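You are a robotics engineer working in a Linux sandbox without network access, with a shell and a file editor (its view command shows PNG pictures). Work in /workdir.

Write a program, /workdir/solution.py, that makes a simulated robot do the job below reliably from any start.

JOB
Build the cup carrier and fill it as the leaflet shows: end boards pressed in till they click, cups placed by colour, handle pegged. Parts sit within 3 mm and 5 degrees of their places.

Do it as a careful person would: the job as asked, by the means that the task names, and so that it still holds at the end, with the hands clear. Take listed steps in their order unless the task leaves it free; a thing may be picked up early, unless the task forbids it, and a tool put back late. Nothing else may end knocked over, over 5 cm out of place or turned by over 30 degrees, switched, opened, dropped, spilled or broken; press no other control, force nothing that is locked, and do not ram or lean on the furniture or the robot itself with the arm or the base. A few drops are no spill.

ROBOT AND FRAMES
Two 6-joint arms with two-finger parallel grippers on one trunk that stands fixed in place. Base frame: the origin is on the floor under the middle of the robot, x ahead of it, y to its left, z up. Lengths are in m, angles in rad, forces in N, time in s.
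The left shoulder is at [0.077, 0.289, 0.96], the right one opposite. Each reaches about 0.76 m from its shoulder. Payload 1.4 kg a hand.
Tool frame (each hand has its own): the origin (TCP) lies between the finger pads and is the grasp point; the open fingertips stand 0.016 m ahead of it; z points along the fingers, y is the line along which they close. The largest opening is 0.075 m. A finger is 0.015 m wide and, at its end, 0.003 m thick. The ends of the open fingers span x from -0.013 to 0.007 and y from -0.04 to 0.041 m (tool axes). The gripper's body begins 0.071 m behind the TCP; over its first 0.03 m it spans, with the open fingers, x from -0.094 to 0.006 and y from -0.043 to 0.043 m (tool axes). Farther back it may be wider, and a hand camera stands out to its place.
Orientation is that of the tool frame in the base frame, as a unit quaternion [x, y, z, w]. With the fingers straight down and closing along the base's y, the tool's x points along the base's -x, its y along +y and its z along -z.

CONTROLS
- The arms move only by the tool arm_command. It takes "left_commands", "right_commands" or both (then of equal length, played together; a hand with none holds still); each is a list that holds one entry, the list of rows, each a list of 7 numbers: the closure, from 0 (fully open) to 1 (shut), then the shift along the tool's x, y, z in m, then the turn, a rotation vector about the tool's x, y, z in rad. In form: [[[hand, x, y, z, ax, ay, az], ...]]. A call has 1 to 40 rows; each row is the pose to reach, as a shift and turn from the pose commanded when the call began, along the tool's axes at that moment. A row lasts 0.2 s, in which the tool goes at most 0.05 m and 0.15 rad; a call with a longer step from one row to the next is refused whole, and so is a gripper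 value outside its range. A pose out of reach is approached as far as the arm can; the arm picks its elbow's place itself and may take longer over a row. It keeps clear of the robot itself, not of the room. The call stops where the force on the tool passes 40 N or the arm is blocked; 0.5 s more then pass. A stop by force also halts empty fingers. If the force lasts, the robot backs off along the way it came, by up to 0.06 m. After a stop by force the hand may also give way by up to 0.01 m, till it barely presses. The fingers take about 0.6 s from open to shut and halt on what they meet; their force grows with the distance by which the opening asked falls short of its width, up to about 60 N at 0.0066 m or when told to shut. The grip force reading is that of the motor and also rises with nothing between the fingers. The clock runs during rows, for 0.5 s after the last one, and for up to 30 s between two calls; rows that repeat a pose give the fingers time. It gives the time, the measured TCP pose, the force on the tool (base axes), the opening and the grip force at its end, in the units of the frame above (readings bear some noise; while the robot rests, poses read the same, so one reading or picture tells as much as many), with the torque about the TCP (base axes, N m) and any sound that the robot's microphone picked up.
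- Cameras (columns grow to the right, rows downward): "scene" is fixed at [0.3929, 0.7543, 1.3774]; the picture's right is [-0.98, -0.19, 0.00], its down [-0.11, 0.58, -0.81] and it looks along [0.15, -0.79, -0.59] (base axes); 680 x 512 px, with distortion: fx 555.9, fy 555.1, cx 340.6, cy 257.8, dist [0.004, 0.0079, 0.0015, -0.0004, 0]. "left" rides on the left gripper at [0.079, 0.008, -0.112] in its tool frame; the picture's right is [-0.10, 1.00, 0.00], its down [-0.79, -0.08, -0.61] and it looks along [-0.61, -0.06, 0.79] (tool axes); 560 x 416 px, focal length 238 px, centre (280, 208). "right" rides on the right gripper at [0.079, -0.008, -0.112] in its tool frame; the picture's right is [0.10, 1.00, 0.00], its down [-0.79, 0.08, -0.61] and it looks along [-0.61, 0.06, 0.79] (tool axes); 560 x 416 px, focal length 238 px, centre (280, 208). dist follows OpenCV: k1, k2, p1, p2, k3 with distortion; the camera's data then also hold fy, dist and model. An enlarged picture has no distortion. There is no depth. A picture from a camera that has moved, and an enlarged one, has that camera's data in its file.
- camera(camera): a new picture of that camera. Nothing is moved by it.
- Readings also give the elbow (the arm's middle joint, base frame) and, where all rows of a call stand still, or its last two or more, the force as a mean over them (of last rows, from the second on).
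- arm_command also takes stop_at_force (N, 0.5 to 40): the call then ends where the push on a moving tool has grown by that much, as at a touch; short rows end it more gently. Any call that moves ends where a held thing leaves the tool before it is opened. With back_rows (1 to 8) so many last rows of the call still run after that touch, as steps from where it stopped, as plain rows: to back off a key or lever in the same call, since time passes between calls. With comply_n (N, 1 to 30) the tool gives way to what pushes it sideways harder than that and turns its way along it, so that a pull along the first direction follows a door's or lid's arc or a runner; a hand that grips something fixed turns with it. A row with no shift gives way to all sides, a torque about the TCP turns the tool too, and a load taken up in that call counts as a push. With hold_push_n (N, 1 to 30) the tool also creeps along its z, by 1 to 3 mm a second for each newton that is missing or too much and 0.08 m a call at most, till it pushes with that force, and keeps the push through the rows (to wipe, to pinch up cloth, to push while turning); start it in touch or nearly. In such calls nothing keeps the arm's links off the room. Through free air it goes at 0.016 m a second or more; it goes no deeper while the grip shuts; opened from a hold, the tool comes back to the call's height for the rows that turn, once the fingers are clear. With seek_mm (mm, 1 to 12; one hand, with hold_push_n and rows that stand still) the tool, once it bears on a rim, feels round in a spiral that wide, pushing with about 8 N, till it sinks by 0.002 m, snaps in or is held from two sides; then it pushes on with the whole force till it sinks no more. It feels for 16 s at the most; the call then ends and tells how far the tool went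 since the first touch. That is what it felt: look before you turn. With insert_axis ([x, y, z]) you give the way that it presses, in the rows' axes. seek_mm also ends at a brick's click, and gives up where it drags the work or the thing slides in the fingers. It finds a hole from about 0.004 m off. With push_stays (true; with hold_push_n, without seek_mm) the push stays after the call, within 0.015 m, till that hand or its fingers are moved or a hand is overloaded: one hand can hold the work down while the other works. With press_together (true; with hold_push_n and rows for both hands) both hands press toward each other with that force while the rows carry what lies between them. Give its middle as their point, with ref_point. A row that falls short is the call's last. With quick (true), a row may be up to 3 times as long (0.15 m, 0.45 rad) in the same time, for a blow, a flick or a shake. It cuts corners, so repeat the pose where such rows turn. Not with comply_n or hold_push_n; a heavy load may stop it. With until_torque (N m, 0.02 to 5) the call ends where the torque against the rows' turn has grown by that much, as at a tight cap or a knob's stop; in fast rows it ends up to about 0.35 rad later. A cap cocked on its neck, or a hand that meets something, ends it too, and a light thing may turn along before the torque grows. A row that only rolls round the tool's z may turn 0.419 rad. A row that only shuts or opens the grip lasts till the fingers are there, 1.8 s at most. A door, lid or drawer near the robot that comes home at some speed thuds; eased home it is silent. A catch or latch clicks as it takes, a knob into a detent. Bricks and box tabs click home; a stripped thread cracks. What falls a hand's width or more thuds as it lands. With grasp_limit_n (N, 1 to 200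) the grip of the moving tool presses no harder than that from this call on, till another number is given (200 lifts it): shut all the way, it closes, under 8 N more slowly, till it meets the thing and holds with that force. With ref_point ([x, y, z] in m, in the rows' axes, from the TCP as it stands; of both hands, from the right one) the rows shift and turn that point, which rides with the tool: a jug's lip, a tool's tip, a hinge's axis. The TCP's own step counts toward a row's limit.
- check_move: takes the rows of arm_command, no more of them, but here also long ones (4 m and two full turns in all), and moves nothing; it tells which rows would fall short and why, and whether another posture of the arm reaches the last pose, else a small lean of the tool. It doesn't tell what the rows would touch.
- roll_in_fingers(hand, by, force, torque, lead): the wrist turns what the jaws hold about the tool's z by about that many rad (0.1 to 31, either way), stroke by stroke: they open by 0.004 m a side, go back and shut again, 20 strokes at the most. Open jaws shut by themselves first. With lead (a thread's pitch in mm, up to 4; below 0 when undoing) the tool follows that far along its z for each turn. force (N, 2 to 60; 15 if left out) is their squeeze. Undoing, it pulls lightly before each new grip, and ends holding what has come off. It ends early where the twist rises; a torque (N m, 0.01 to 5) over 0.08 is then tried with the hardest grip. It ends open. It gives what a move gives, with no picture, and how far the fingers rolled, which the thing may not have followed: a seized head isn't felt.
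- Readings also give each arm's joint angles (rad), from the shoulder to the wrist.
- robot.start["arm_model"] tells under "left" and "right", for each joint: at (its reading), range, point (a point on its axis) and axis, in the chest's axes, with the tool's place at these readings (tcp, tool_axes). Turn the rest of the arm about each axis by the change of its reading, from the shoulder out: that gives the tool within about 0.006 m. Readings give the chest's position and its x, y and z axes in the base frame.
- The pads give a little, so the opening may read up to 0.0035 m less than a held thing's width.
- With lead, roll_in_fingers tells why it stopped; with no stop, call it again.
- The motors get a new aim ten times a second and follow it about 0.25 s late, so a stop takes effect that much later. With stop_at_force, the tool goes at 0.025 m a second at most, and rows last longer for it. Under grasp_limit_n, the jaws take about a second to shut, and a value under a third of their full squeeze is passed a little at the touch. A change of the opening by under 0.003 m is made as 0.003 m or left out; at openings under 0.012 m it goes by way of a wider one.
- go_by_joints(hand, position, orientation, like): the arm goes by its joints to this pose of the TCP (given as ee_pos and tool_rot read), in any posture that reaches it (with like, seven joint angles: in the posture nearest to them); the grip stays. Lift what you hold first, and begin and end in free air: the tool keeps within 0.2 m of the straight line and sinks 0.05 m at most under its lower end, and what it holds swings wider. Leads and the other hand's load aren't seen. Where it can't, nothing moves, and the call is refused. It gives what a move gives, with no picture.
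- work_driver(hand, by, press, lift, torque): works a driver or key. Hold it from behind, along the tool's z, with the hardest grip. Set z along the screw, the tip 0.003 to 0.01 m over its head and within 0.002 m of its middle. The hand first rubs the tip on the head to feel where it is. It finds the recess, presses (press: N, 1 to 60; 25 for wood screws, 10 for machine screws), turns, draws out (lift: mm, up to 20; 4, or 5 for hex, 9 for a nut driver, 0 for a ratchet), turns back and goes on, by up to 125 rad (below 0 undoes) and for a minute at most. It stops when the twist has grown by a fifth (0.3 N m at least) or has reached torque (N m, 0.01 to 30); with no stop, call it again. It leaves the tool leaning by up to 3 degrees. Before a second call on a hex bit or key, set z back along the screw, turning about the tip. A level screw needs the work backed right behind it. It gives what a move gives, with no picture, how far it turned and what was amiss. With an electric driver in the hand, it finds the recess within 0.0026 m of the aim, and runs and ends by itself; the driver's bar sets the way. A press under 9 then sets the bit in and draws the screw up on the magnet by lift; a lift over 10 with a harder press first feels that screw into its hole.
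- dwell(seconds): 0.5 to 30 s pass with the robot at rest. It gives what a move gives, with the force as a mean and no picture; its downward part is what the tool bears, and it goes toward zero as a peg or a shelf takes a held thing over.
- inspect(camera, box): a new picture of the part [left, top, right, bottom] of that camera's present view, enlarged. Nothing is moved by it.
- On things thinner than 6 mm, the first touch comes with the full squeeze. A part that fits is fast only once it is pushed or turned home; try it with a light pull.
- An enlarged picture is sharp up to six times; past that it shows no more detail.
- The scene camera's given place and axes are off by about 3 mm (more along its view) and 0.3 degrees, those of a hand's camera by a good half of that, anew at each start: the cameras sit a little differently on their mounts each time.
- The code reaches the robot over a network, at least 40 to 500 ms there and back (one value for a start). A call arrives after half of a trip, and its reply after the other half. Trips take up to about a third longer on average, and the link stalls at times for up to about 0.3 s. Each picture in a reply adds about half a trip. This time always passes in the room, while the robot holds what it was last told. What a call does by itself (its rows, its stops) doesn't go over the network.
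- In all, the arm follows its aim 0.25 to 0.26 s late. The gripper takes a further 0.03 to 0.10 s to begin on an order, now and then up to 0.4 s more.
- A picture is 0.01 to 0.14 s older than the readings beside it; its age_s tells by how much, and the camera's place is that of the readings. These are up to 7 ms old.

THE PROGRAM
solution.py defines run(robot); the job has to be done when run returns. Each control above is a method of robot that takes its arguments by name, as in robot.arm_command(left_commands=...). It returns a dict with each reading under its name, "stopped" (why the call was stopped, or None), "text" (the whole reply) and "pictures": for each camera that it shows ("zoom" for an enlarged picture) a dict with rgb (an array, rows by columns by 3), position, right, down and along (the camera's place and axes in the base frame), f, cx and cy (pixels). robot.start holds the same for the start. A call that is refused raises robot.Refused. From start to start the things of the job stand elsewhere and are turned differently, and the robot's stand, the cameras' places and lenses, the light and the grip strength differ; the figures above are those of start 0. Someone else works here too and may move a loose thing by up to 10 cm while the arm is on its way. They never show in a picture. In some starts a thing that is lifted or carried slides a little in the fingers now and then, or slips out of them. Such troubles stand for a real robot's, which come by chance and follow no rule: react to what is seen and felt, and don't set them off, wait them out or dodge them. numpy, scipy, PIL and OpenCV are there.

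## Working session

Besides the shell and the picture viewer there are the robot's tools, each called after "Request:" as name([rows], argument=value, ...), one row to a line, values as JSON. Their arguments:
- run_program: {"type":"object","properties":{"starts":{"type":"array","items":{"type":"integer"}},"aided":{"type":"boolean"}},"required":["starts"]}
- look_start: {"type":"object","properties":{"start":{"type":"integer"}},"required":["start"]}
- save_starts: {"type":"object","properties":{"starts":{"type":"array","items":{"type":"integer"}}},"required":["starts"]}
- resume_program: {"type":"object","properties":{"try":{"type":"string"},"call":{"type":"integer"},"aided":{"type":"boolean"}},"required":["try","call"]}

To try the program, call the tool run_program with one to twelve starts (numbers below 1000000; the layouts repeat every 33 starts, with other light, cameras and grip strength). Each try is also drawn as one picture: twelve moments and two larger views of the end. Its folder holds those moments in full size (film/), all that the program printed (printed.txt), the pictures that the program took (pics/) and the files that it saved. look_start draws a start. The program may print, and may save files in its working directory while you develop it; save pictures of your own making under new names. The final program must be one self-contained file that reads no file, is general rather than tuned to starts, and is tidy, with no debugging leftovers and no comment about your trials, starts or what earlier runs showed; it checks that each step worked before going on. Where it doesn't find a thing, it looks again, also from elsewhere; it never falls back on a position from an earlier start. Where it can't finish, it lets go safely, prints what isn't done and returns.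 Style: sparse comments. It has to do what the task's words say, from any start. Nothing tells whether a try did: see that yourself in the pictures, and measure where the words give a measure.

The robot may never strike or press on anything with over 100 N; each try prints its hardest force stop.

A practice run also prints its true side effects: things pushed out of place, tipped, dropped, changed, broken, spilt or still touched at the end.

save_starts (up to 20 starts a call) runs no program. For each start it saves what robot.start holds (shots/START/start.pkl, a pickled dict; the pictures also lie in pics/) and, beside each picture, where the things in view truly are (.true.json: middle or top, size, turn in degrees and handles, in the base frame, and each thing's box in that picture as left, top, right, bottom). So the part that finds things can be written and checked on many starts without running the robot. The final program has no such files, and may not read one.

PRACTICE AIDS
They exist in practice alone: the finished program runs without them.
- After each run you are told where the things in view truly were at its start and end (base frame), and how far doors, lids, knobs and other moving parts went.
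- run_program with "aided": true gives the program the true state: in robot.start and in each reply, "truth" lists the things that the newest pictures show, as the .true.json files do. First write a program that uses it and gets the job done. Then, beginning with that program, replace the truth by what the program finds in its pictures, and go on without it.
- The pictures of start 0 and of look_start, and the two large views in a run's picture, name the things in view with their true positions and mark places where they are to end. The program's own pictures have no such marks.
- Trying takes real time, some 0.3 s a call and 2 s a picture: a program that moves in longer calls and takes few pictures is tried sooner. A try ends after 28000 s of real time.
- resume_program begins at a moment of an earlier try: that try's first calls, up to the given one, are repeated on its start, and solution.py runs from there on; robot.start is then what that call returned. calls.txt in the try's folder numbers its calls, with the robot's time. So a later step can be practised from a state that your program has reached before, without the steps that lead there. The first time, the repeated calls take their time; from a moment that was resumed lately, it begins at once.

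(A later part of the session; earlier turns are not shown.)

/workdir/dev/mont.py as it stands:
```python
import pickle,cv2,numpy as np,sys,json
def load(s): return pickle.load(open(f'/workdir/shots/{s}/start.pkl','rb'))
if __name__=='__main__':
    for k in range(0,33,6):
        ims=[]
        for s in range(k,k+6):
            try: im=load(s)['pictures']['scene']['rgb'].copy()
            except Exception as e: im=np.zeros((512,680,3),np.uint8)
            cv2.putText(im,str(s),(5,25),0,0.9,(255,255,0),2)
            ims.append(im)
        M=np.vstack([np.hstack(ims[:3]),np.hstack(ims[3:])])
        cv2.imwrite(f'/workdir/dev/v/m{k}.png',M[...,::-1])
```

```bash
cd /workdir; head -c 9000 runs/005_start8/printed.txt; ls runs/005_start8/pics
```

```text
/workdir/runs/005_start8 True 2 3.13.15 (main, Aug  5 2026, 12:25:43) [GCC 15.3.0]
mm 0.06563830375671387
time_s: 1.0
left_ee_pos: [0.357, 0.1671, 0.9477]
left_tool_rot: [0.001, 1.0, -0.006, -0.001]
left_ft_force: [-0.4, -0.3, -0.4]
left_mean force: [-0.12, -0.18, 0.07]
left_ft_torque: [0.0, -0.03, 0.02]
left_grip_width: 0.0749
left_gripper_force: 0.0
left_joint angles: [0.367, 0.365, 0.0, 1.522, 1.253, 1.56, 0.365]
left_elbow: [0.166, 0.259, 1.207]
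right_ee_pos: [0.3177, -0.1022, 0.9785]
right_tool_rot: [-0.003, 1.0, 0.007, 0.002]
right_ft_force: [-0.4, -0.1, 0.0]
right_mean force: [-0.02, -0.17, 0.11]
right_ft_torque: [0.0, 0.0, -0.01]
right_grip_width: 0.0749
right_gripper_force: 0.1
right_joint angles: [0.578, 0.332, 0.0, 1.442, 1.356, 1.562, 0.572]
right_elbow: [0.1487, -0.242, 1.2099]
left joints allow a turn about the tool's z of: [2.443, -1.745]
chest position: [-0.0, -0.0002, 0.9599]
chest axes: [[1.0, 0.0, 0.0], [0.0, 1.0, 0.0], [0.0, 0.0, 1.0]]
['stopped', 'text', 'time_s', 'left_ee_pos', 'left_tool_rot', 'left_ft_force', 'left_mean force', 'left_ft_torque', 'left_grip_width', 'left_gripper_force', 'left_joint angles', 'left_elbow', 'right_ee_pos', 'right_tool_rot', 'right_ft_force', 'right_mean force', 'right_ft_torque', 'right_grip_width', 'right_gripper_force', 'right_joint angles', 'right_elbow', "left joints allow a turn about the tool's z of", 'chest position', 'chest axes', 'pictures'] []
{'stopped': None, 'text': 'left hand would fall short: row 1, 2 (row 1: joint 4 at its end (1 is at the shoulder); short by 0.099 m and 0.0 rad; no clear posture reaches the last pose from here)', 'left hand would fall short': 'row 1, 2 (row 1: joint 4 at its end (1 is at the shoulder); short by 0.099 m and 0.0 rad; no clear posture reaches the last pose from here)', 'pictures': {}}
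time_s: 2.6
left_ee_pos: [0.4181, 0.2485, 0.9812]
left_tool_rot: [-0.003, 1.0, -0.004, 0.004]
left_ft_force: [-3.4, -0.7, -1.6]
left_ft_torque: [-0.01, -0.03, 0.03]
left_grip_width: 0.0749
left_gripper_force: 0.1
left_joint angles: [0.124, 0.529, 0.0, 1.147, 1.456, 1.564, 0.129]
left_elbow: [0.2121, 0.2811, 1.1882]
right_ee_pos: [0.3176, -0.1021, 0.9784]
right_tool_rot: [-0.003, 1.0, 0.007, 0.002]
right_ft_force: [-0.5, -0.3, -0.1]
right_ft_torque: [0.03, -0.02, 0.02]
right_grip_width: 0.0749
right_gripper_force: 0.1
right_joint angles: [0.578, 0.333, 0.0, 1.442, 1.358, 1.562, 0.572]
right_elbow: [0.1487, -0.242, 1.2099]
chest position: [-0.0, -0.0002, 0.9599]
chest axes: [[1.0, 0.0, 0.0], [0.0, 1.0, 0.0], [0.0, 0.0, 1.0]]
time_s: 4.5
left_ee_pos: [0.4186, 0.2486, 0.9818]
left_tool_rot: [-0.003, 1.0, -0.003, 0.005]
left_ft_force: [-2.0, 0.5, -1.4]
left_mean force: [-2.11, 0.21, -0.95]
left_ft_torque: [0.01, -0.03, 0.03]
left_grip_width: 0.0749
left_gripper_force: 0.0
left_joint angles: [0.124, 0.529, 0.0, 1.145, 1.457, 1.564, 0.129]
left_elbow: [0.2121, 0.2811, 1.1882]
right_ee_pos: [0.3177, -0.1022, 0.9785]
right_tool_rot: [-0.003, 1.0, 0.007, 0.002]
right_ft_force: [1.2, 0.2, 0.4]
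right_mean force: [0.04, -0.04, -0.07]
right_ft_torque: [0.0, 0.01, 0.0]
right_grip_width: 0.0749
right_gripper_force: 0.0
right_joint angles: [0.578, 0.332, 0.0, 1.442, 1.356, 1.562, 0.572]
right_elbow: [0.1487, -0.242, 1.2099]
chest position: [-0.0, -0.0002, 0.9599]
chest axes: [[1.0, 0.0, 0.0], [0.0, 1.0, 0.0], [0.0, 0.0, 1.0]]
taken ['stopped', 'text', 'taken', 'pictures']
4.00 times; it has an f, cx and cy of its own {'position': array([0.3382, 0.2573, 1.0938]), 'right': array([ 0.0924,  0.9957, -0.0075]), 'down': array([ 0.7808, -0.0678,  0.621 ]), 'along': array([ 0.6179, -0.0633, -0.7838]), 'f': 951.9, 'cx': 320.0, 'cy': 232.0, 'age_s': 0.126, 'rgb': (416, 560, 3)}
ax0 1 6.8 [0.4188, 0.2487, 0.9819] [-0.34 -0.69  0.34] [-0.2, -0.7, 0.1] [0.122, 0.529, 0.0, 1.143, 1.456, 1.564, 0.129]
ax0 1 7.8 [0.4173, 0.2492, 0.9807] [-0.34 -0.34  0.34] [2.0, 0.3, 1.1] [0.122, 0.527, 0.0, 1.152, 1.456, 1.564, 0.129]
ax0 1 8.9 [0.4145, 0.2488, 0.9779] [-0.34  0.34  0.23] [3.4, 0.0, 1.0] [0.126, 0.527, 0.0, 1.166, 1.456, 1.564, 0.129]
ax0 1 10.0 [0.4122, 0.2492, 0.9773] [-0.34  0.69  0.23] [1.9, 0.0, 1.2] [0.124, 0.522, 0.0, 1.178, 1.454, 1.564, 0.129]
ax0 1 11.1 [0.4102, 0.2489, 0.9776] [-0.34  0.57  0.23] [2.9, -0.8, 0.3] [0.126, 0.511, 0.0, 1.192, 1.449, 1.564, 0.129]
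ax0 -1 12.1 [0.41, 0.2493, 0.9775] [-0.34  0.69  0.23] [0.0, 0.4, -0.4] [0.124, 0.511, 0.0, 1.192, 1.45, 1.564, 0.129]
ax0 -1 13.3 [0.4115, 0.2491, 0.9786] [-0.23  0.34  0.23] [-1.4, -0.8, -0.6] [0.126, 0.511, 0.0, 1.185, 1.45, 1.564, 0.129]
ax0 -1 14.4 [0.4135, 0.249, 0.9808] [-0.46 -0.23  0.23] [-1.5, 0.2, -1.0] [0.124, 0.513, 0.0, 1.175, 1.45, 1.564, 0.129]
ax0 -1 15.4 [0.4141, 0.2487, 0.9805] [-0.46 -0.23  0.23] [-1.7, -0.7, -0.5] [0.126, 0.515, 0.0, 1.173, 1.449, 1.564, 0.129]
ax0 -1 16.5 [0.4182, 0.249, 0.9799] [-0.46 -0.46  0.34] [-2.9, 0.3, -1.7] [0.122, 0.529, 0.0, 1.152, 1.452, 1.564, 0.127]
ax1 1 17.6 [0.4181, 0.2495, 0.9803] [-0.46 -0.46  0.23] [-1.4, -0.1, -0.9] [0.122, 0.527, 0.0, 1.152, 1.452, 1.564, 0.126]
ax1 1 18.6 [0.4181, 0.2502, 0.9807] [-0.46 -0.46  0.11] [-1.6, -0.1, -1.1] [0.12, 0.527, 0.0, 1.152, 1.452, 1.564, 0.122]
ax1 1 19.7 [0.4184, 0.2532, 0.9806] [-0.46 -0.46  0.11] [-2.0, 0.6, -0.6] [0.113, 0.529, 0.0, 1.15, 1.454, 1.566, 0.115]
ax1 1 20.8 [0.4183, 0.2546, 0.9817] [-0.34 -0.46  0.11] [-3.7, 0.5, -1.2] [0.11, 0.529, 0.0, 1.145, 1.461, 1.566, 0.112]
ax1 1 21.9 [0.4188, 0.2569, 0.982] [-0.46 -0.46  0.23] [-3.2, -0.2, -0.6] [0.105, 0.529, 0.0, 1.145, 1.459, 1.566, 0.106]
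ax1 -1 23.0 [0.4189, 0.2567, 0.982] [-0.46 -0.46  0.23] [-1.0, 0.1, -2.0] [0.105, 0.529, 0.0, 1.145, 1.459, 1.566, 0.108]
ax1 -1 24.0 [0.4183, 0.2557, 0.9824] [-0.46 -0.34  0.  ] [-1.5, 0.7, -1.1] [0.108, 0.529, 0.0, 1.141, 1.463, 1.566, 0.108]
ax1 -1 25.1 [0.4188, 0.2548, 0.9815] [-0.34 -0.34 -0.11] [-1.8, 0.5, -1.2] [0.11, 0.532, 0.0, 1.14, 1.463, 1.566, 0.108]
ax1 -1 26.1 [0.4193, 0.2536, 0.9814] [-0.34 -0.34 -0.11] [-0.7, 0.4, 0.2] [0.112, 0.534, 0.0, 1.14, 1.461, 1.566, 0.11]
ax1 -1 27.3 [0.4195, 0.2512, 0.9806] [-0.34 -0.23 -0.11] [-2.3, 0.8, -1.0] [0.119, 0.538, 0.0, 1.136, 1.464, 1.566, 0.117]
ax2 1 28.3 [0.4198, 0.2512, 0.9805] [-0.34 -0.34 -0.11] [-0.6, 0.1, -0.3] [0.119, 0.538, 0.0, 1.136, 1.463, 1.566, 0.117]
ax2 1 29.4 [0.4206, 0.2511, 0.9796] [-0.46 -0.46 -0.11] [0.3, 0.3, 0.7] [0.117, 0.538, 0.0, 1.14, 1.456, 1.566, 0.117]
ax2 1 30.5 [0.4202, 0.2513, 0.9776] [-0.46 -0.34 -0.11] [1.7, 0.3, 0.1] [0.117, 0.538, 0.0, 1.148, 1.449, 1.566, 0.117]
ax2 1 31.6 [0.4198, 0.2512, 0.9748] [-0.34 -0.23 -0.11] [0.7, -0.2, -0.6] [0.119, 0.538, 0.0, 1.159, 1.44, 1.566, 0.117]
ax2 1 32.8 [0.4194, 0.2511, 0.9718] [-0.23  0.   -0.11] [1.3, -0.9, 0.3] [0.119, 0.538, 0.0, 1.173, 1.431, 1.566, 0.117]
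ax2 -1 33.9 [0.4192, 0.2514, 0.9718] [-0.23  0.11 -0.11] [0.4, 0.5, -0.7] [0.117, 0.538, 0.0, 1.173, 1.431, 1.566, 0.117]
ax2 -1 34.9 [0.4187, 0.2509, 0.972] [-0.34  0.23 -0.11] [-3.0, 0.3, -1.3] [0.119, 0.539, 0.0, 1.171, 1.435, 1.566, 0.117]
ax2 -1 36.0 [0.4188, 0.2512, 0.9736] [-0.34  0.11  0.  ] [-1.4, 0.5, -0.8] [0.119, 0.538, 0.0, 1.164, 1.44, 1.566, 0.117]
ax2 -1 37.1 [0.4187, 0.2511, 0.9764] [-0.34  0.11 -0.11] [-2.2, 0.9, -0.4] [0.119, 0.539, 0.0, 1.154, 1.45, 1.566, 0.117]
ax2 -1 38.2 [0.4195, 0.2509, 0.9797] [-0.34 -0.23 -0.11] [-2.0, -0.1, -0.5] [0.119, 0.539, 0.0, 1.14, 1.459, 1.566, 0.119]
ax3 1 39.3 [0.4202, 0.2507, 0.9809] [-0.57 -0.34  0.  ] [0.5, -0.2, -0.6] [0.117, 0.541, 0.0, 1.131, 1.464, 1.56, 0.117]
ax3 1 40.4 [0.4207, 0.2501, 0.9813] [-0.69 -0.46  0.  ] [1.3, 0.1, 1.3] [0.119, 0.539, 0.0, 1.131, 1.461, 1.56, 0.117]
ax3 1 41.6 [0.4206, 0.2494, 0.9809] [-1.15 -0.34  0.  ] [-1.0, 0.4, -0.2] [0.117, 0.541, 0.0, 1.131, 1.463, 1.553, 0.117]
ax3 1 42.7 [0.4204, 0.2492, 0.9802] [-1.72 -0.34  0.23] [0.3, -0.1, -0.1] [0.113, 0.541, 0.0, 1.134, 1.459, 1.541, 0.115]
ax3 1 43.8 [0.4204, 0.2494, 0.9804] [-2.29 -0.23  0.34] [-0.2, -0.8, -0.4] [0.108, 0.541, 0.0, 1.134, 1.459, 1.531, 0.113]
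ax3 -1 44.9 [0.4203, 0.2493, 0.9801] [-2.29 -0.23  0.11] [0.6, -0.2, 0.4] [0.11, 0.539, 0.0, 1.136, 1.459, 1.532, 0.112]
ax3 -1 46.0 [0.4191, 0.2486, 0.9805] [-1.95  0.   -0.11] [1.9, -0.4, 1.0] [0.113, 0.539, 0.0, 1.136, 1.463, 1.536, 0.112]
ax3 -1 47.0 [0.4187, 0.2496, 0.9806] [-1.83  0.23  0.  ] [-2.4, 0.2, -1.0] [0.112, 0.541, 0.0, 1.134, 1.468, 1.539, 0.112]
ax3 -1 48.1 [0.419, 0.2509, 0.9805] [-1.15  0.   -0.11] [-0.4, 0.1, -0.1] [0.113, 0.541, 0.0, 1.134, 1.466, 1.552, 0.112]
ax3 -1 49.2 [0.4198, 0.2513, 0.9804] [-0.46 -0.23 -0.23] [0.7, -0.5, 1.0] [0.117, 0.541, 0.0, 1.134, 1.464, 1.562, 0.113]
ax4 1 50.2 [0.4178, 0.2514, 0.9809] [-0.23  0.34 -0.34] [-2.2, 0.1, -2.1] [0.119, 0.543, 0.0, 1.129, 1.477, 1.564, 0.113]
ax4 1 51.4 [0.4188, 0.2511, 0.9806] [-0.23  0.8   0.11] [-0.8, -0.2, -0.8] [0.119, 0.555, 0.0, 1.114, 1.487, 1.564, 0.12]
ax4 1 52.4 [0.4196, 0.2505, 0.9808] [-0.23  1.38  0.11] [1.3, -0.4, 0.7] [0.119, 0.572, 0.0, 1.086, 1.506, 1.564, 0.12]
ax4 1 53.5 [0.4185, 0.2506, 0.9802] [-0.34  1.95  0.11] [-3.1, 0.5, -1.0] [0.1000_left.json
000_left.png
000_right.json
000_right.png
000_scene.json
000_scene.png
005_left.json
005_left.png
006_zoom.json
006_zoom.png
```

```bash
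cd /workdir; cat > dev/kin0.py <<'E'
import pickle,numpy as np
from scipy.spatial.transform import Rotation as Rot
np.set_printoptions(precision=4,suppress=True,linewidth=170)
def home(m):
    at=np.array(m['at']);P=np.array(m['point']);A=np.array(m['axis']);tcp=np.array(m['tcp']);Rt=np.array(m['tool_axes']).T
    tgt=np.array([0,0,0,np.pi/2,np.pi/2,np.pi/2,0])
    R=np.eye(3);t=np.zeros(3);out=[]
    for i in range(7):
        if i==2: continue
        a=R@A[i]/np.linalg.norm(A[i]);p=R@P[i]+t
        out.append((p,a))
        Q=Rot.from_rotvec(a*(tgt[i]-at[i])).as_matrix()
        R=Q@R;t=Q@(t-p)+p
    return out,R@tcp+t,R@Rt
for s in (0,1,5):
    d=pickle.load(open(f'/workdir/shots/{s}/start.pkl','rb'))
    for h in ('left','right'):
        o,tcp,R=home(d['arm_model'][h])
        print(s,h,*[p for p,a in o],tcp)
        if s==0: print(*[a for p,a in o]);print(R)
E
python3 dev/kin0.py
```

```text
0 left [ 0.06    0.3    -0.0409] [0.0801 0.3    0.    ] [0.08   0.2999 0.264 ] [0.3251 0.2999 0.324 ] [0.3645 0.3    0.25  ] [0.325  0.3    0.2147] [0.281  0.3    0.0836]
[ 0.  0. -1.] [0. 1. 0.] [0. 1. 0.] [0. 1. 0.] [ 1. -0. -0.] [-0.  0.  1.]
[[-1.      0.0001  0.    ]
 [ 0.0001  1.     -0.    ]
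 [ 0.      0.     -1.    ]]
0 right [ 0.06   -0.3    -0.0409] [ 0.08 -0.3   0.  ] [ 0.08  -0.3    0.264] [ 0.3249 -0.3     0.3241] [ 0.3644 -0.3     0.25  ] [ 0.325  -0.3     0.2147] [ 0.2809 -0.3     0.0837]
[0. 0. 1.] [0. 1. 0.] [ 0.  1. -0.] [ 0.  1. -0.] [-1.      0.     -0.0001] [ 0. -0. -1.]
[[-1.      0.0001  0.    ]
 [ 0.0001  1.     -0.    ]
 [-0.     -0.     -1.    ]]
1 left [ 0.06    0.3    -0.0409] [0.0799 0.3    0.    ] [0.08  0.3   0.264] [0.325 0.3   0.324] [0.3645 0.3    0.25  ] [0.325  0.3    0.2147] [0.281  0.3    0.0837]
1 right [ 0.06   -0.3    -0.0409] [ 0.0799 -0.3     0.    ] [ 0.08  -0.3    0.264] [ 0.325 -0.3    0.324] [ 0.3645 -0.3     0.2501] [ 0.325  -0.3     0.2148] [ 0.2811 -0.3     0.0838]
5 left [ 0.06    0.3    -0.0409] [0.08 0.3  0.  ] [0.08  0.3   0.264] [0.325 0.3   0.324] [0.3645 0.3    0.2501] [0.325  0.3    0.2148] [0.281  0.3001 0.0837]
5 right [ 0.06   -0.3    -0.0409] [ 0.08 -0.3   0.  ] [ 0.0801 -0.2999  0.264 ] [ 0.325 -0.3    0.324] [ 0.3646 -0.3     0.25  ] [ 0.325  -0.2999  0.2147] [ 0.281  -0.2999  0.0837]
```

View /workdir/runs/005_start8/pics/005_left.png

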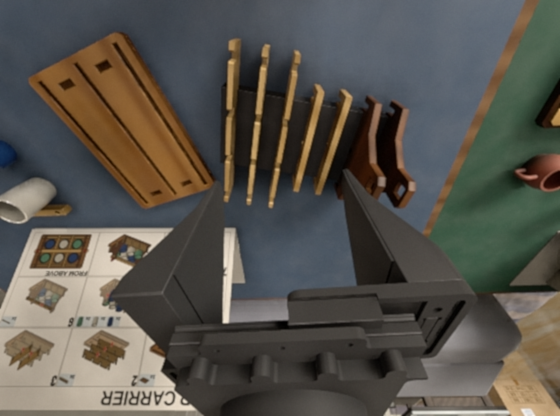

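```bash
cd /workdir
cat > dev/top.py <<'E'
import pickle,cv2,numpy as np,sys,json
from mont import load
def proj(p,X):
    d=X-p['position']; x=d@p['right'];y=d@p['down'];z=d@p['along']
    return np.stack([p['f']*x/z+p['cx'],p.get('fy',p['f'])*y/z+p['cy']],-1)
def top(p,res=0.004):
    xs=np.arange(0.95,0.15,-res);ys=np.arange(0.65,-0.7,-res)
    X,Y=np.meshgrid(xs,ys,indexing='ij');uv=proj(p,np.stack([X,Y,X*0+0.73],-1)).astype(np.float32)
    im=cv2.remap(p['rgb'],uv[...,0],uv[...,1],cv2.INTER_LINEAR)
    im=(255*(im/255.)**0.7).astype(np.uint8)
    for sy in (0.3,-0.3): cv2.circle(im,(int((0.65-sy)/res),int((0.95-0.06)/res)),int(0.5/res),(255,0,255),1)
    cv2.line(im,(0,int((0.95-0.3)/res)),(im.shape[1],int((0.95-0.3)/res)),(255,255,0),1)
    return im
if __name__=='__main__':
    ims=[]
    for s in range(36):
        if s<33: im=top(load(s)['pictures']['scene']); cv2.putText(im,str(s),(5,20),0,0.7,(255,255,0),2)
        else: im=im*0
        ims.append(im)
    cv2.imwrite('/workdir/dev/v/a.png',np.vstack([np.hstack(ims[i:i+6]) for i in range(0,36,6)])[...,::-1])
E
cd dev; python3 top.py
```

```text
(no output)
```

View /workdir/dev/v/a.png

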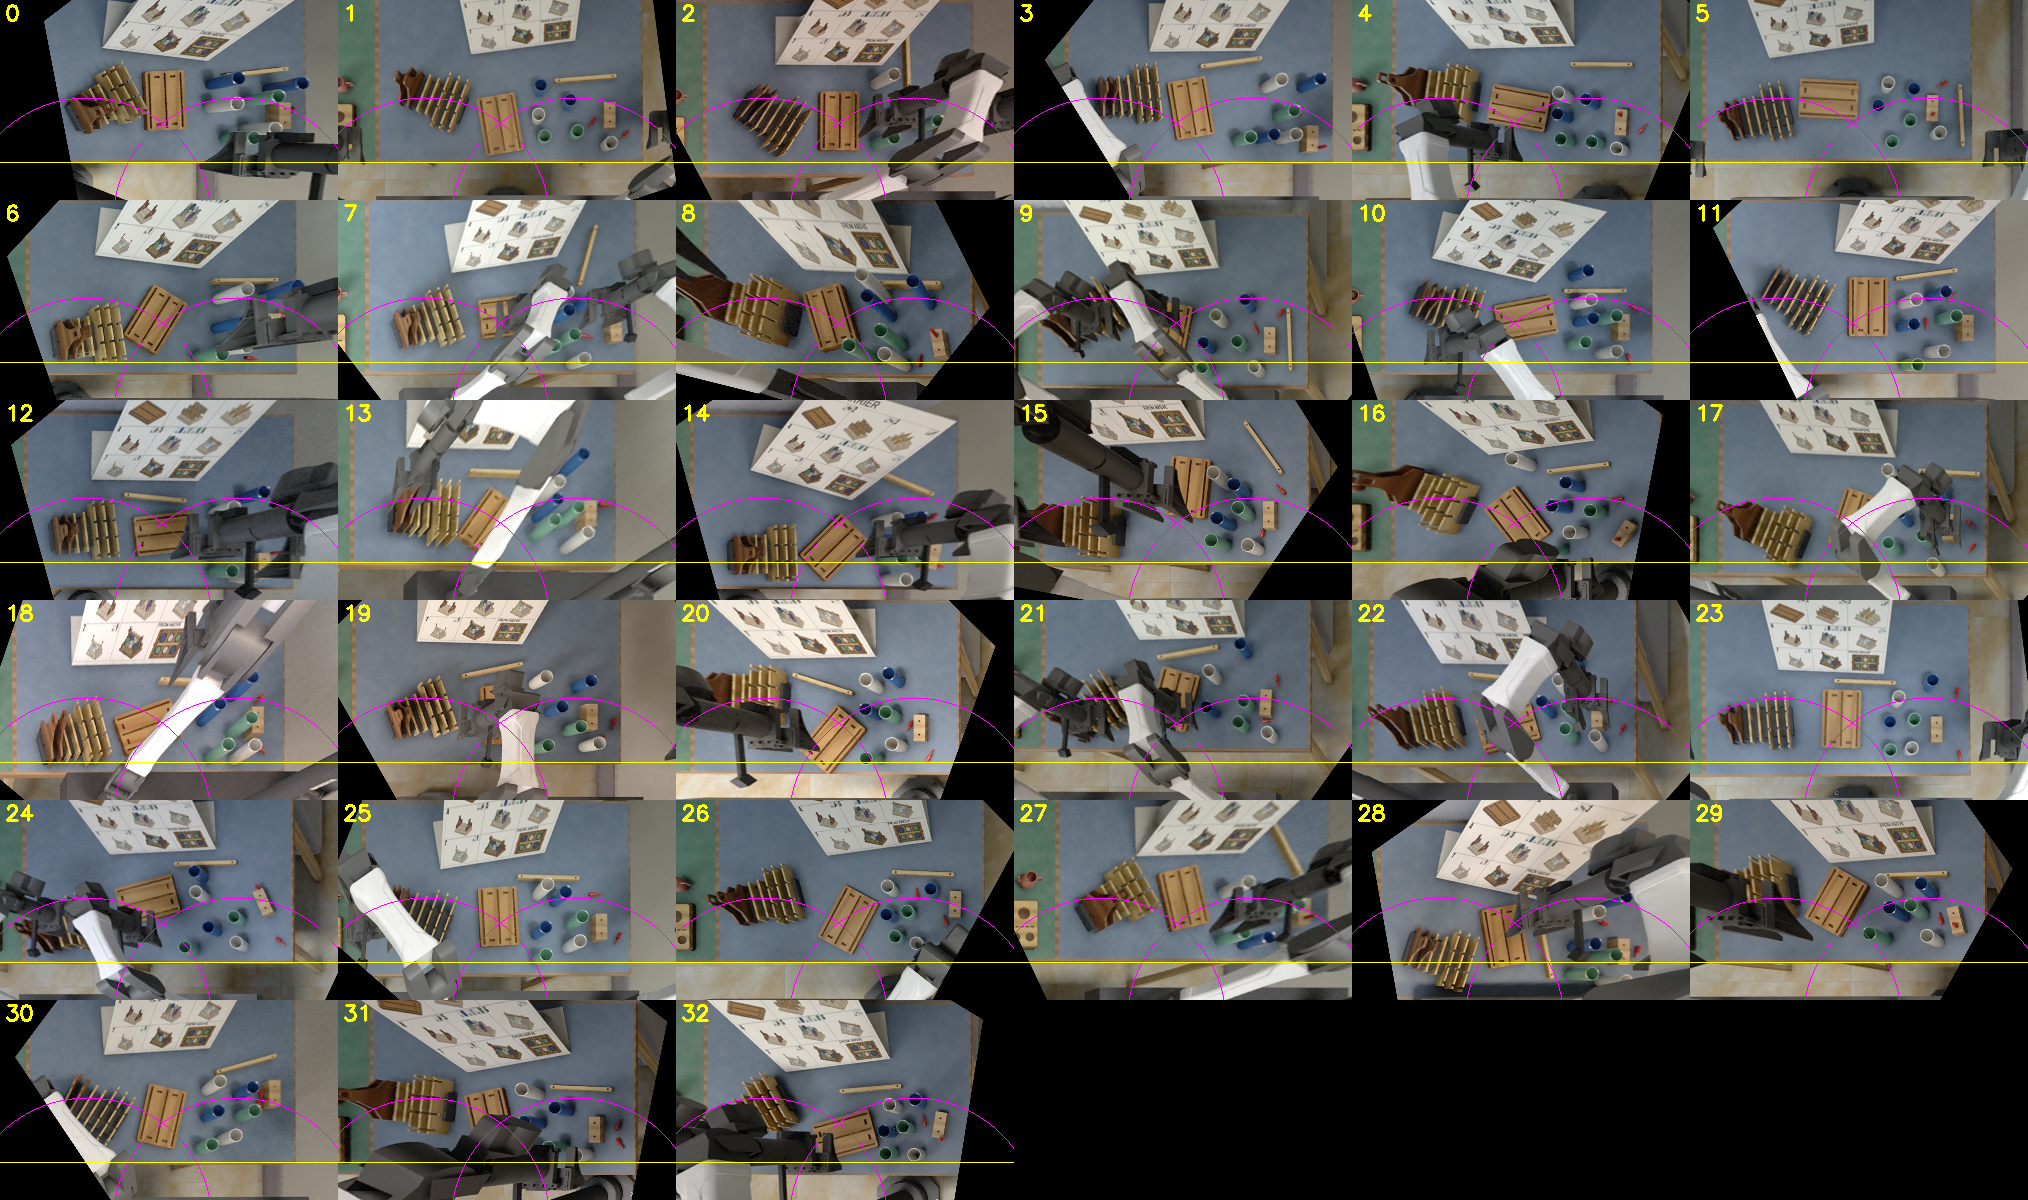

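```bash
cd /workdir
cat > solution.py <<'E'
import numpy as np, cv2, pickle, os, sys, time
def run(robot):
    T=robot.start['truth']; out=[]
    p=robot.start['pictures']['scene']
    def proj(X):
        d=np.array(X)-p['position']; z=d@p['along']
        return np.array([p['f']*(d@p['right'])/z+p['cx'],p['f']*(d@p['down'])/z+p['cy']]),z
    done=set()
    for t in T[::-1]:
        if t['name'] in done and t['name']!='handle peg' or t['name']=='cross slat': continue
        done.add(t['name'])
        c,z=proj(t['centre']); w=max(max(t['size'])*0.62*p['f']/z,56); h=w*0.75
        b=[int(max(c[0]-w,0)),int(max(c[1]-h,0)),int(min(c[0]+w,680)),int(min(c[1]+h,512))]
        r=robot.inspect(camera='scene',box=b)
        out.append((t,r['pictures']['zoom']))
    print(T[0])
    pickle.dump(out,open('z.pkl','wb'))
E
```

```text
(no output)
```

Request:
run_program(starts=[0,23,16], aided=true)

```text
start 0: the program ran to its end; ended at 1 s after 7 calls; force stops 0; side effects: none; picture: runs/006_start0/film.png
truly, at the start (base frame, m): carrier base middle [0.545, 0.001, 0.737], turned 2.0 degrees; long slat middle [0.549, 0.226, 0.761], turned 28.0 degrees; long slat middle [0.565, 0.194, 0.761], turned 28.0 degrees; long slat middle [0.582, 0.162, 0.761], turned 28.0 degrees; cross slat middle [0.515, 0.29, 0.757], turned -62.0 degrees; cross slat middle [0.532, 0.258, 0.757], turned -62.0 degrees; tall tea cup middle [0.396, -0.245, 0.766], turned -97.0 degrees; tall tea cup middle [0.543, -0.332, 0.766], turned 21.0 degrees; tall tea cup middle [0.428, -0.321, 0.766], turned 84.0 degrees; tall tea cup middle [0.518, -0.185, 0.766], turned -84.0 degrees; tall tea cup middle [0.609, -0.191, 0.766], turned -4.0 degrees; tall tea cup middle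 [0.589, -0.418, 0.766], turned -80.0 degrees; handle bar middle [0.653, -0.356, 0.738], turned -84.0 degrees; handle peg middle [0.379, -0.417, 0.737], turned 164.0 degrees; handle peg middle [0.496, -0.498, 0.737], turned -126.0 degrees; end board middle [0.482, 0.354, 0.805], turned -62.0 degrees
truly, at the end (base frame, m): carrier base middle [0.545, 0.001, 0.737], turned 2.0 degrees; long slat middle [0.549, 0.226, 0.761], turned 28.0 degrees; long slat middle [0.565, 0.194, 0.761], turned 28.0 degrees; long slat middle [0.582, 0.162, 0.761], turned 28.0 degrees; cross slat middle [0.515, 0.29, 0.757], turned -62.0 degrees; cross slat middle [0.532, 0.258, 0.757], turned -62.0 degrees; tall tea cup middle [0.396, -0.245, 0.766], turned -97.0 degrees; tall tea cup middle [0.543, -0.332, 0.766], turned 21.0 degrees; tall tea cup middle [0.428, -0.321, 0.766], turned 84.0 degrees; tall tea cup middle [0.518, -0.185, 0.766], turned -84.0 degrees; tall tea cup middle [0.609, -0.191, 0.766], turned -4.0 degrees; tall tea cup middle [0.589, -0.418, 0.766], turned -80.0 degrees; handle bar middle [0.653, -0.356, 0.738], turned -84.0 degrees; handle peg middle [0.379, -0.417, 0.737], turned 164.0 degrees; handle peg middle [0.496, -0.498, 0.737], turned -126.0 degrees; end board middle [0.482, 0.354, 0.805], turned -62.0 degrees
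{'name': 'carrier base', 'centre': [0.545, 0.001, 0.737], 'size': [0.232, 0.154, 0.014], 'yaw': 2.0, 'tilt': 0, 'foot_top_z': [0.73, 0.744]}

start 23: the program ran to its end; ended at 1 s after 7 calls; force stops 0; side effects: none; picture: runs/006_start23/film.png
truly, at the start (base frame, m): carrier base middle [0.476, 0.038, 0.737], turned -2.0 degrees; long slat middle [0.459, 0.317, 0.761], turned 5.0 degrees; long slat middle [0.462, 0.281, 0.761], turned 5.0 degrees; long slat middle [0.465, 0.245, 0.761], turned 5.0 degrees; cross slat middle [0.453, 0.389, 0.757], turned -85.0 degrees; cross slat middle [0.456, 0.353, 0.757], turned -85.0 degrees; tall tea cup middle [0.343, -0.149, 0.766], turned 138.0 degrees; tall tea cup middle [0.458, -0.24, 0.766], turned 8.0 degrees; tall tea cup middle [0.35, -0.23, 0.766], turned 92.0 degrees; tall tea cup middle [0.543, -0.182, 0.766], turned -129.0 degrees; tall tea cup middle [0.449, -0.147, 0.766], turned 91.0 degrees; tall tea cup middle [0.607, -0.309, 0.766], turned 172.0 degrees; handle bar middle [0.624, -0.057, 0.738], turned 88.0 degrees; handle peg middle [0.328, -0.433, 0.737], turned 101.0 degrees; handle peg middle [0.579, -0.422, 0.737], turned 81.0 degrees; end board middle [0.447, 0.461, 0.805], turned -85.0 degrees
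truly, at the end (base frame, m): carrier base middle [0.476, 0.038, 0.737], turned -2.0 degrees; long slat middle [0.459, 0.317, 0.761], turned 5.0 degrees; long slat middle [0.462, 0.281, 0.761], turned 5.0 degrees; long slat middle [0.465, 0.245, 0.761], turned 5.0 degrees; cross slat middle [0.453, 0.389, 0.757], turned -85.0 degrees; cross slat middle [0.456, 0.353, 0.757], turned -85.0 degrees; tall tea cup middle [0.343, -0.149, 0.766], turned 138.0 degrees; tall tea cup middle [0.458, -0.24, 0.766], turned 8.0 degrees; tall tea cup middle [0.35, -0.23, 0.766], turned 92.0 degrees; tall tea cup middle [0.543, -0.182, 0.766], turned -129.0 degrees; tall tea cup middle [0.449, -0.147, 0.766], turned 91.0 degrees; tall tea cup middle [0.607, -0.309, 0.766], turned 172.0 degrees; handle bar middle [0.624, -0.057, 0.738], turned 88.0 degrees; handle peg middle [0.328, -0.433, 0.737], turned 101.0 degrees; handle peg middle [0.579, -0.422, 0.737], turned 81.0 degrees; end board middle [0.447, 0.461, 0.805], turned -85.0 degrees
{'name': 'carrier base', 'centre': [0.476, 0.038, 0.737], 'size': [0.232, 0.154, 0.014], 'yaw': -2.0, 'tilt': 0, 'foot_top_z': [0.73, 0.744]}

start 16: the program ran to its end; ended at 2 s after 7 calls; force stops 0; side effects: none; picture: runs/006_start16/film.png
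truly, at the start (base frame, m): carrier base middle [0.468, -0.023, 0.737], turned 38.0 degrees; long slat middle [0.541, 0.246, 0.761], turned -26.0 degrees; long slat middle [0.525, 0.213, 0.761], turned -26.0 degrees; long slat middle [0.51, 0.181, 0.761], turned -26.0 degrees; cross slat middle [0.573, 0.31, 0.757], turned -116.0 degrees; cross slat middle [0.557, 0.278, 0.757], turned -116.0 degrees; tall tea cup middle [0.349, -0.199, 0.766], turned 83.0 degrees; tall tea cup middle [0.5, -0.35, 0.766], turned 6.0 degrees; tall tea cup middle [0.421, -0.276, 0.766], turned 17.0 degrees; tall tea cup middle [0.685, -0.069, 0.766], turned -170.0 degrees; tall tea cup middle [0.517, -0.214, 0.766], turned 6.0 degrees; tall tea cup middle [0.6, -0.263, 0.766], turned 42.0 degrees; handle bar middle [0.675, -0.261, 0.738], turned -83.0 degrees; handle peg middle [0.396, -0.433, 0.761], turned -33.0 degrees; handle peg middle [0.555, -0.41, 0.737], turned 2.0 degrees; end board middle [0.604, 0.375, 0.805], turned -116.0 degrees
truly, at the end (base frame, m): carrier base middle [0.468, -0.023, 0.737], turned 38.0 degrees; long slat middle [0.541, 0.246, 0.761], turned -26.0 degrees; long slat middle [0.525, 0.213, 0.761], turned -26.0 degrees; long slat middle [0.51, 0.181, 0.761], turned -26.0 degrees; cross slat middle [0.573, 0.31, 0.757], turned -116.0 degrees; cross slat middle [0.557, 0.278, 0.757], turned -116.0 degrees; tall tea cup middle [0.349, -0.199, 0.766], turned 83.0 degrees; tall tea cup middle [0.5, -0.35, 0.766], turned 6.0 degrees; tall tea cup middle [0.421, -0.276, 0.766], turned 17.0 degrees; tall tea cup middle [0.685, -0.069, 0.766], turned -170.0 degrees; tall tea cup middle [0.517, -0.214, 0.766], turned 6.0 degrees; tall tea cup middle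 [0.6, -0.263, 0.766], turned 42.0 degrees; handle bar middle [0.675, -0.261, 0.738], turned -83.0 degrees; handle peg middle [0.396, -0.433, 0.761], turned -33.0 degrees; handle peg middle [0.555, -0.41, 0.737], turned 2.0 degrees; end board middle [0.604, 0.375, 0.805], turned -116.0 degrees
{'name': 'carrier base', 'centre': [0.468, -0.023, 0.737], 'size': [0.232, 0.154, 0.014], 'yaw': 38.0, 'tilt': 0, 'foot_top_z': [0.73, 0.744]}
```

```bash
ls /workdir/runs
```

```text
002_start1
004_start8
005_start8
006_start0
006_start16
006_start23
```

```bash
cd /workdir/dev; cat > rect.py <<'E'
import pickle,cv2,numpy as np
from top import proj
def rect(p,o,u,v,ur,vr,res,grid=10,gain=0.6):
    us=np.arange(ur[0],ur[1],res);vs=np.arange(vr[1],vr[0],-res)
    U,V=np.meshgrid(us,vs);X=np.array(o)+1e-3*(U[...,None]*np.array(u)+V[...,None]*np.array(v))
    uv=proj(p,X).astype(np.float32)
    im=cv2.remap(p['rgb'],uv[...,0],uv[...,1],cv2.INTER_CUBIC); im=(255*(im/255.)**gain).astype(np.uint8)
    for a in range(int(np.ceil(ur[0]/grid))*grid,int(ur[1]),grid):
        x=int(round((a-ur[0])/res))
        if a%(2*grid)==0: cv2.putText(im,str(a),(x-10,12),0,0.4,(0,255,255),1)
        for b in range(int(np.ceil(vr[0]/grid))*grid,int(vr[1]),grid):
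            y=int(round((vr[1]-b)/res)); cv2.circle(im,(x,y),1,(0,255,255),-1)
            if b%(2*grid)==0: cv2.putText(im,str(b),(0,y+4),0,0.4,(0,255,255),1)
    return im
def ax(yaw):
    a=np.radians(yaw);return np.array([np.cos(a),np.sin(a),0]),np.array([-np.sin(a),np.cos(a),0]),np.array([0,0,1.])
def stack(ims):
    w=max(i.shape[1] for i in ims); return np.vstack([np.pad(i,((0,0),(0,w-i.shape[1]),(0,0))) for i in ims])
if __name__=='__main__':
    Z={s:{t['name']:(t,p) for t,p in pickle.load(open(f'../runs/006_start{s}/z.pkl','rb'))} for s in (0,23,16)}
    t,p=Z[23]['carrier base'];x,y,z=ax(t['yaw'])
    a=rect(p,np.array(t['centre'])+z*.007,x,y,(-125,125),(-85,85),0.2)
    t,p=Z[23]['handle bar'];x,y,z=ax(t['yaw'])
    b=rect(p,np.array(t['centre'])+z*.008,x,y,(-130,130),(-15,15),0.2)
    t,p=Z[16]['long slat'];x,y,z=ax(t['yaw'])
    c=rect(p,np.array(t['centre'])-y*.003-z*.025,x,z,(-120,120),(-10,60),0.2)
    cv2.imwrite('v/a.png',stack([a,b,c])[...,::-1])
    t,p=Z[0]['end board'];x,y,z=ax(t['yaw'])
    c=rect(p,np.array(t['centre'])-x*.040-z*.069,y,z,(-85,85),(-10,145),0.2)
    cv2.imwrite('v/b.png',c[...,::-1])
E
python3 rect.py
```

```text
(no output)
```

View /workdir/dev/v/a.png

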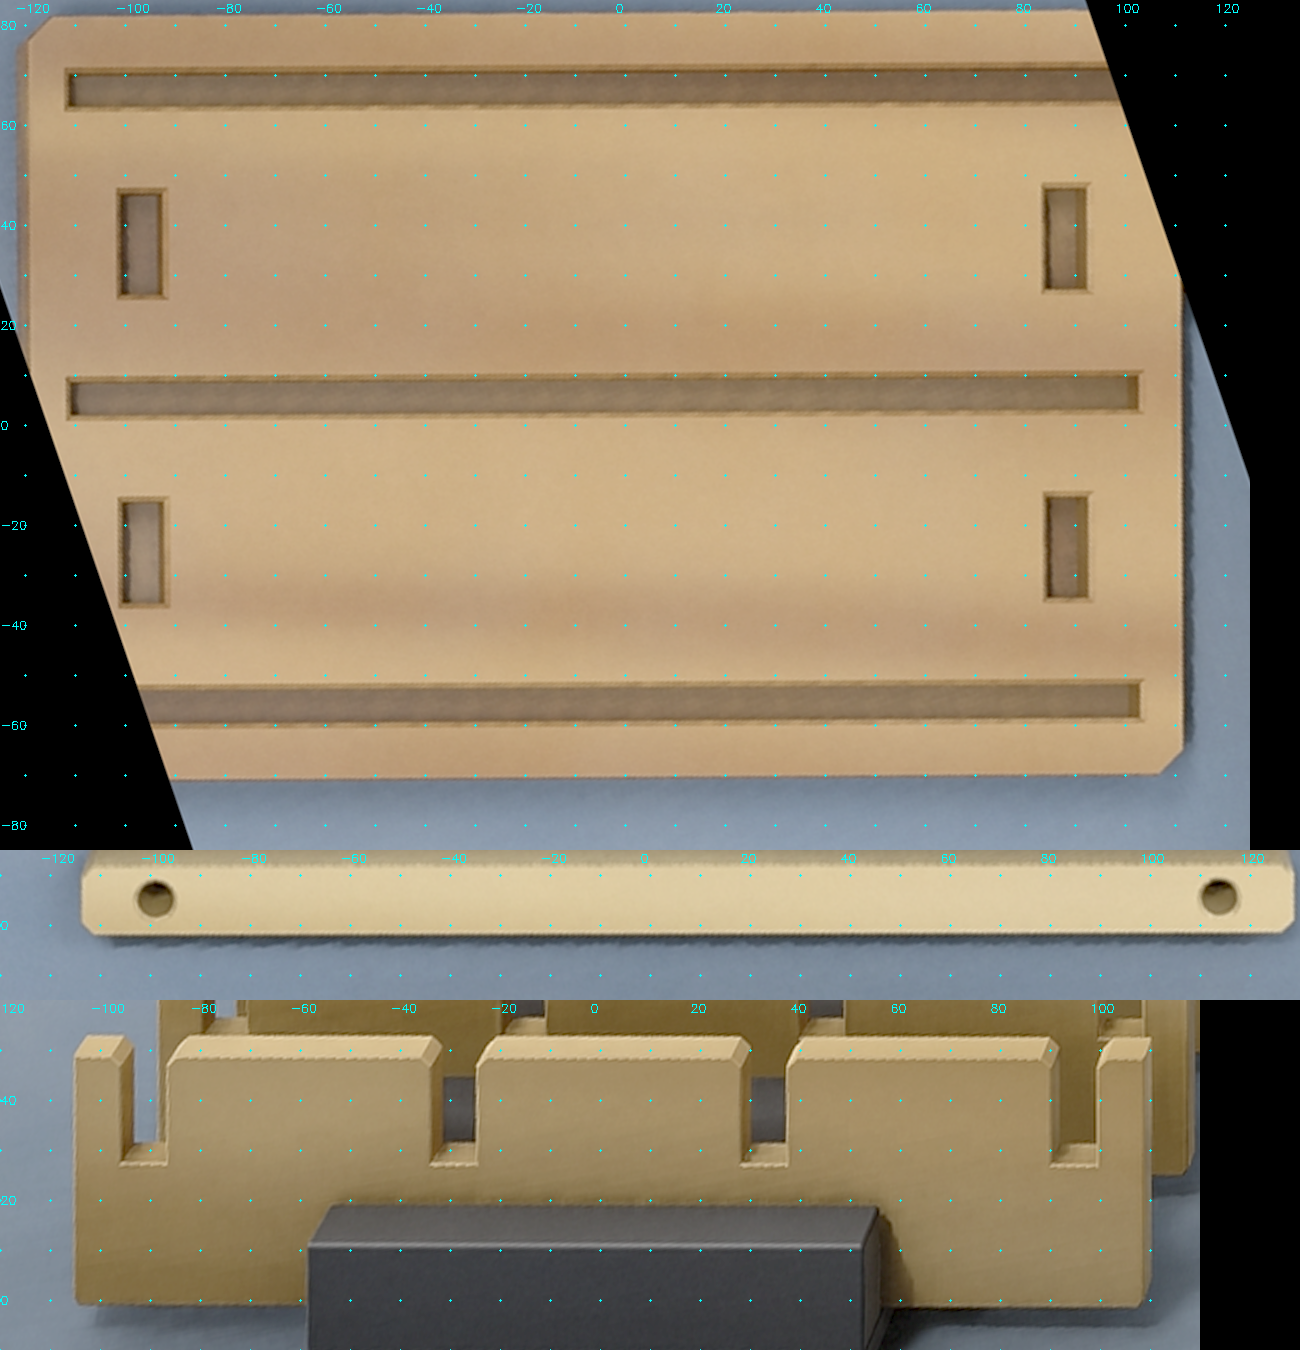

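View /workdir/dev/v/b.png

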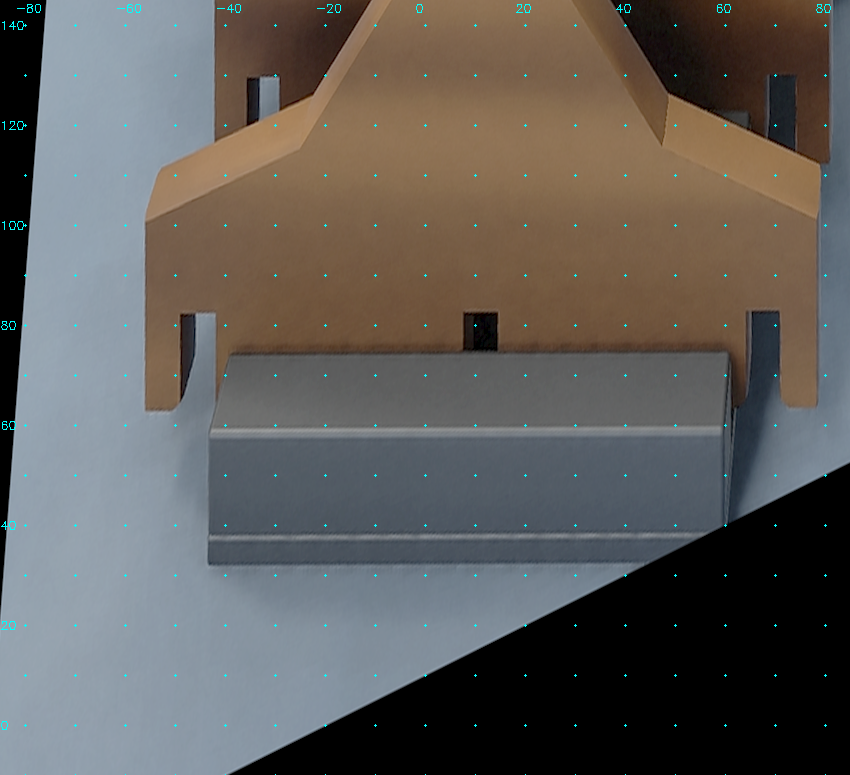

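```bash
cd /workdir/dev; python3 - <<'E'
from rect import *
Z={s:{t['name']:(t,p) for t,p in pickle.load(open(f'../runs/006_start{s}/z.pkl','rb'))} for s in (0,23,16)}
t,p=Z[0]['end board'];x,y,z=ax(t['yaw'])
c=rect(p,np.array(t['centre'])-x*.004-z*.069,y,z,(-85,85),(-10,150),0.2)
t,p=Z[16]['end board'];x,y,z=ax(t['yaw'])
d=rect(p,np.array(t['centre'])+x*.040-z*.069,y,z,(-85,85),(-10,150),0.2)
cv2.imwrite('v/b.png',np.hstack([c,d])[...,::-1])
E
```

```text
(no output)
```

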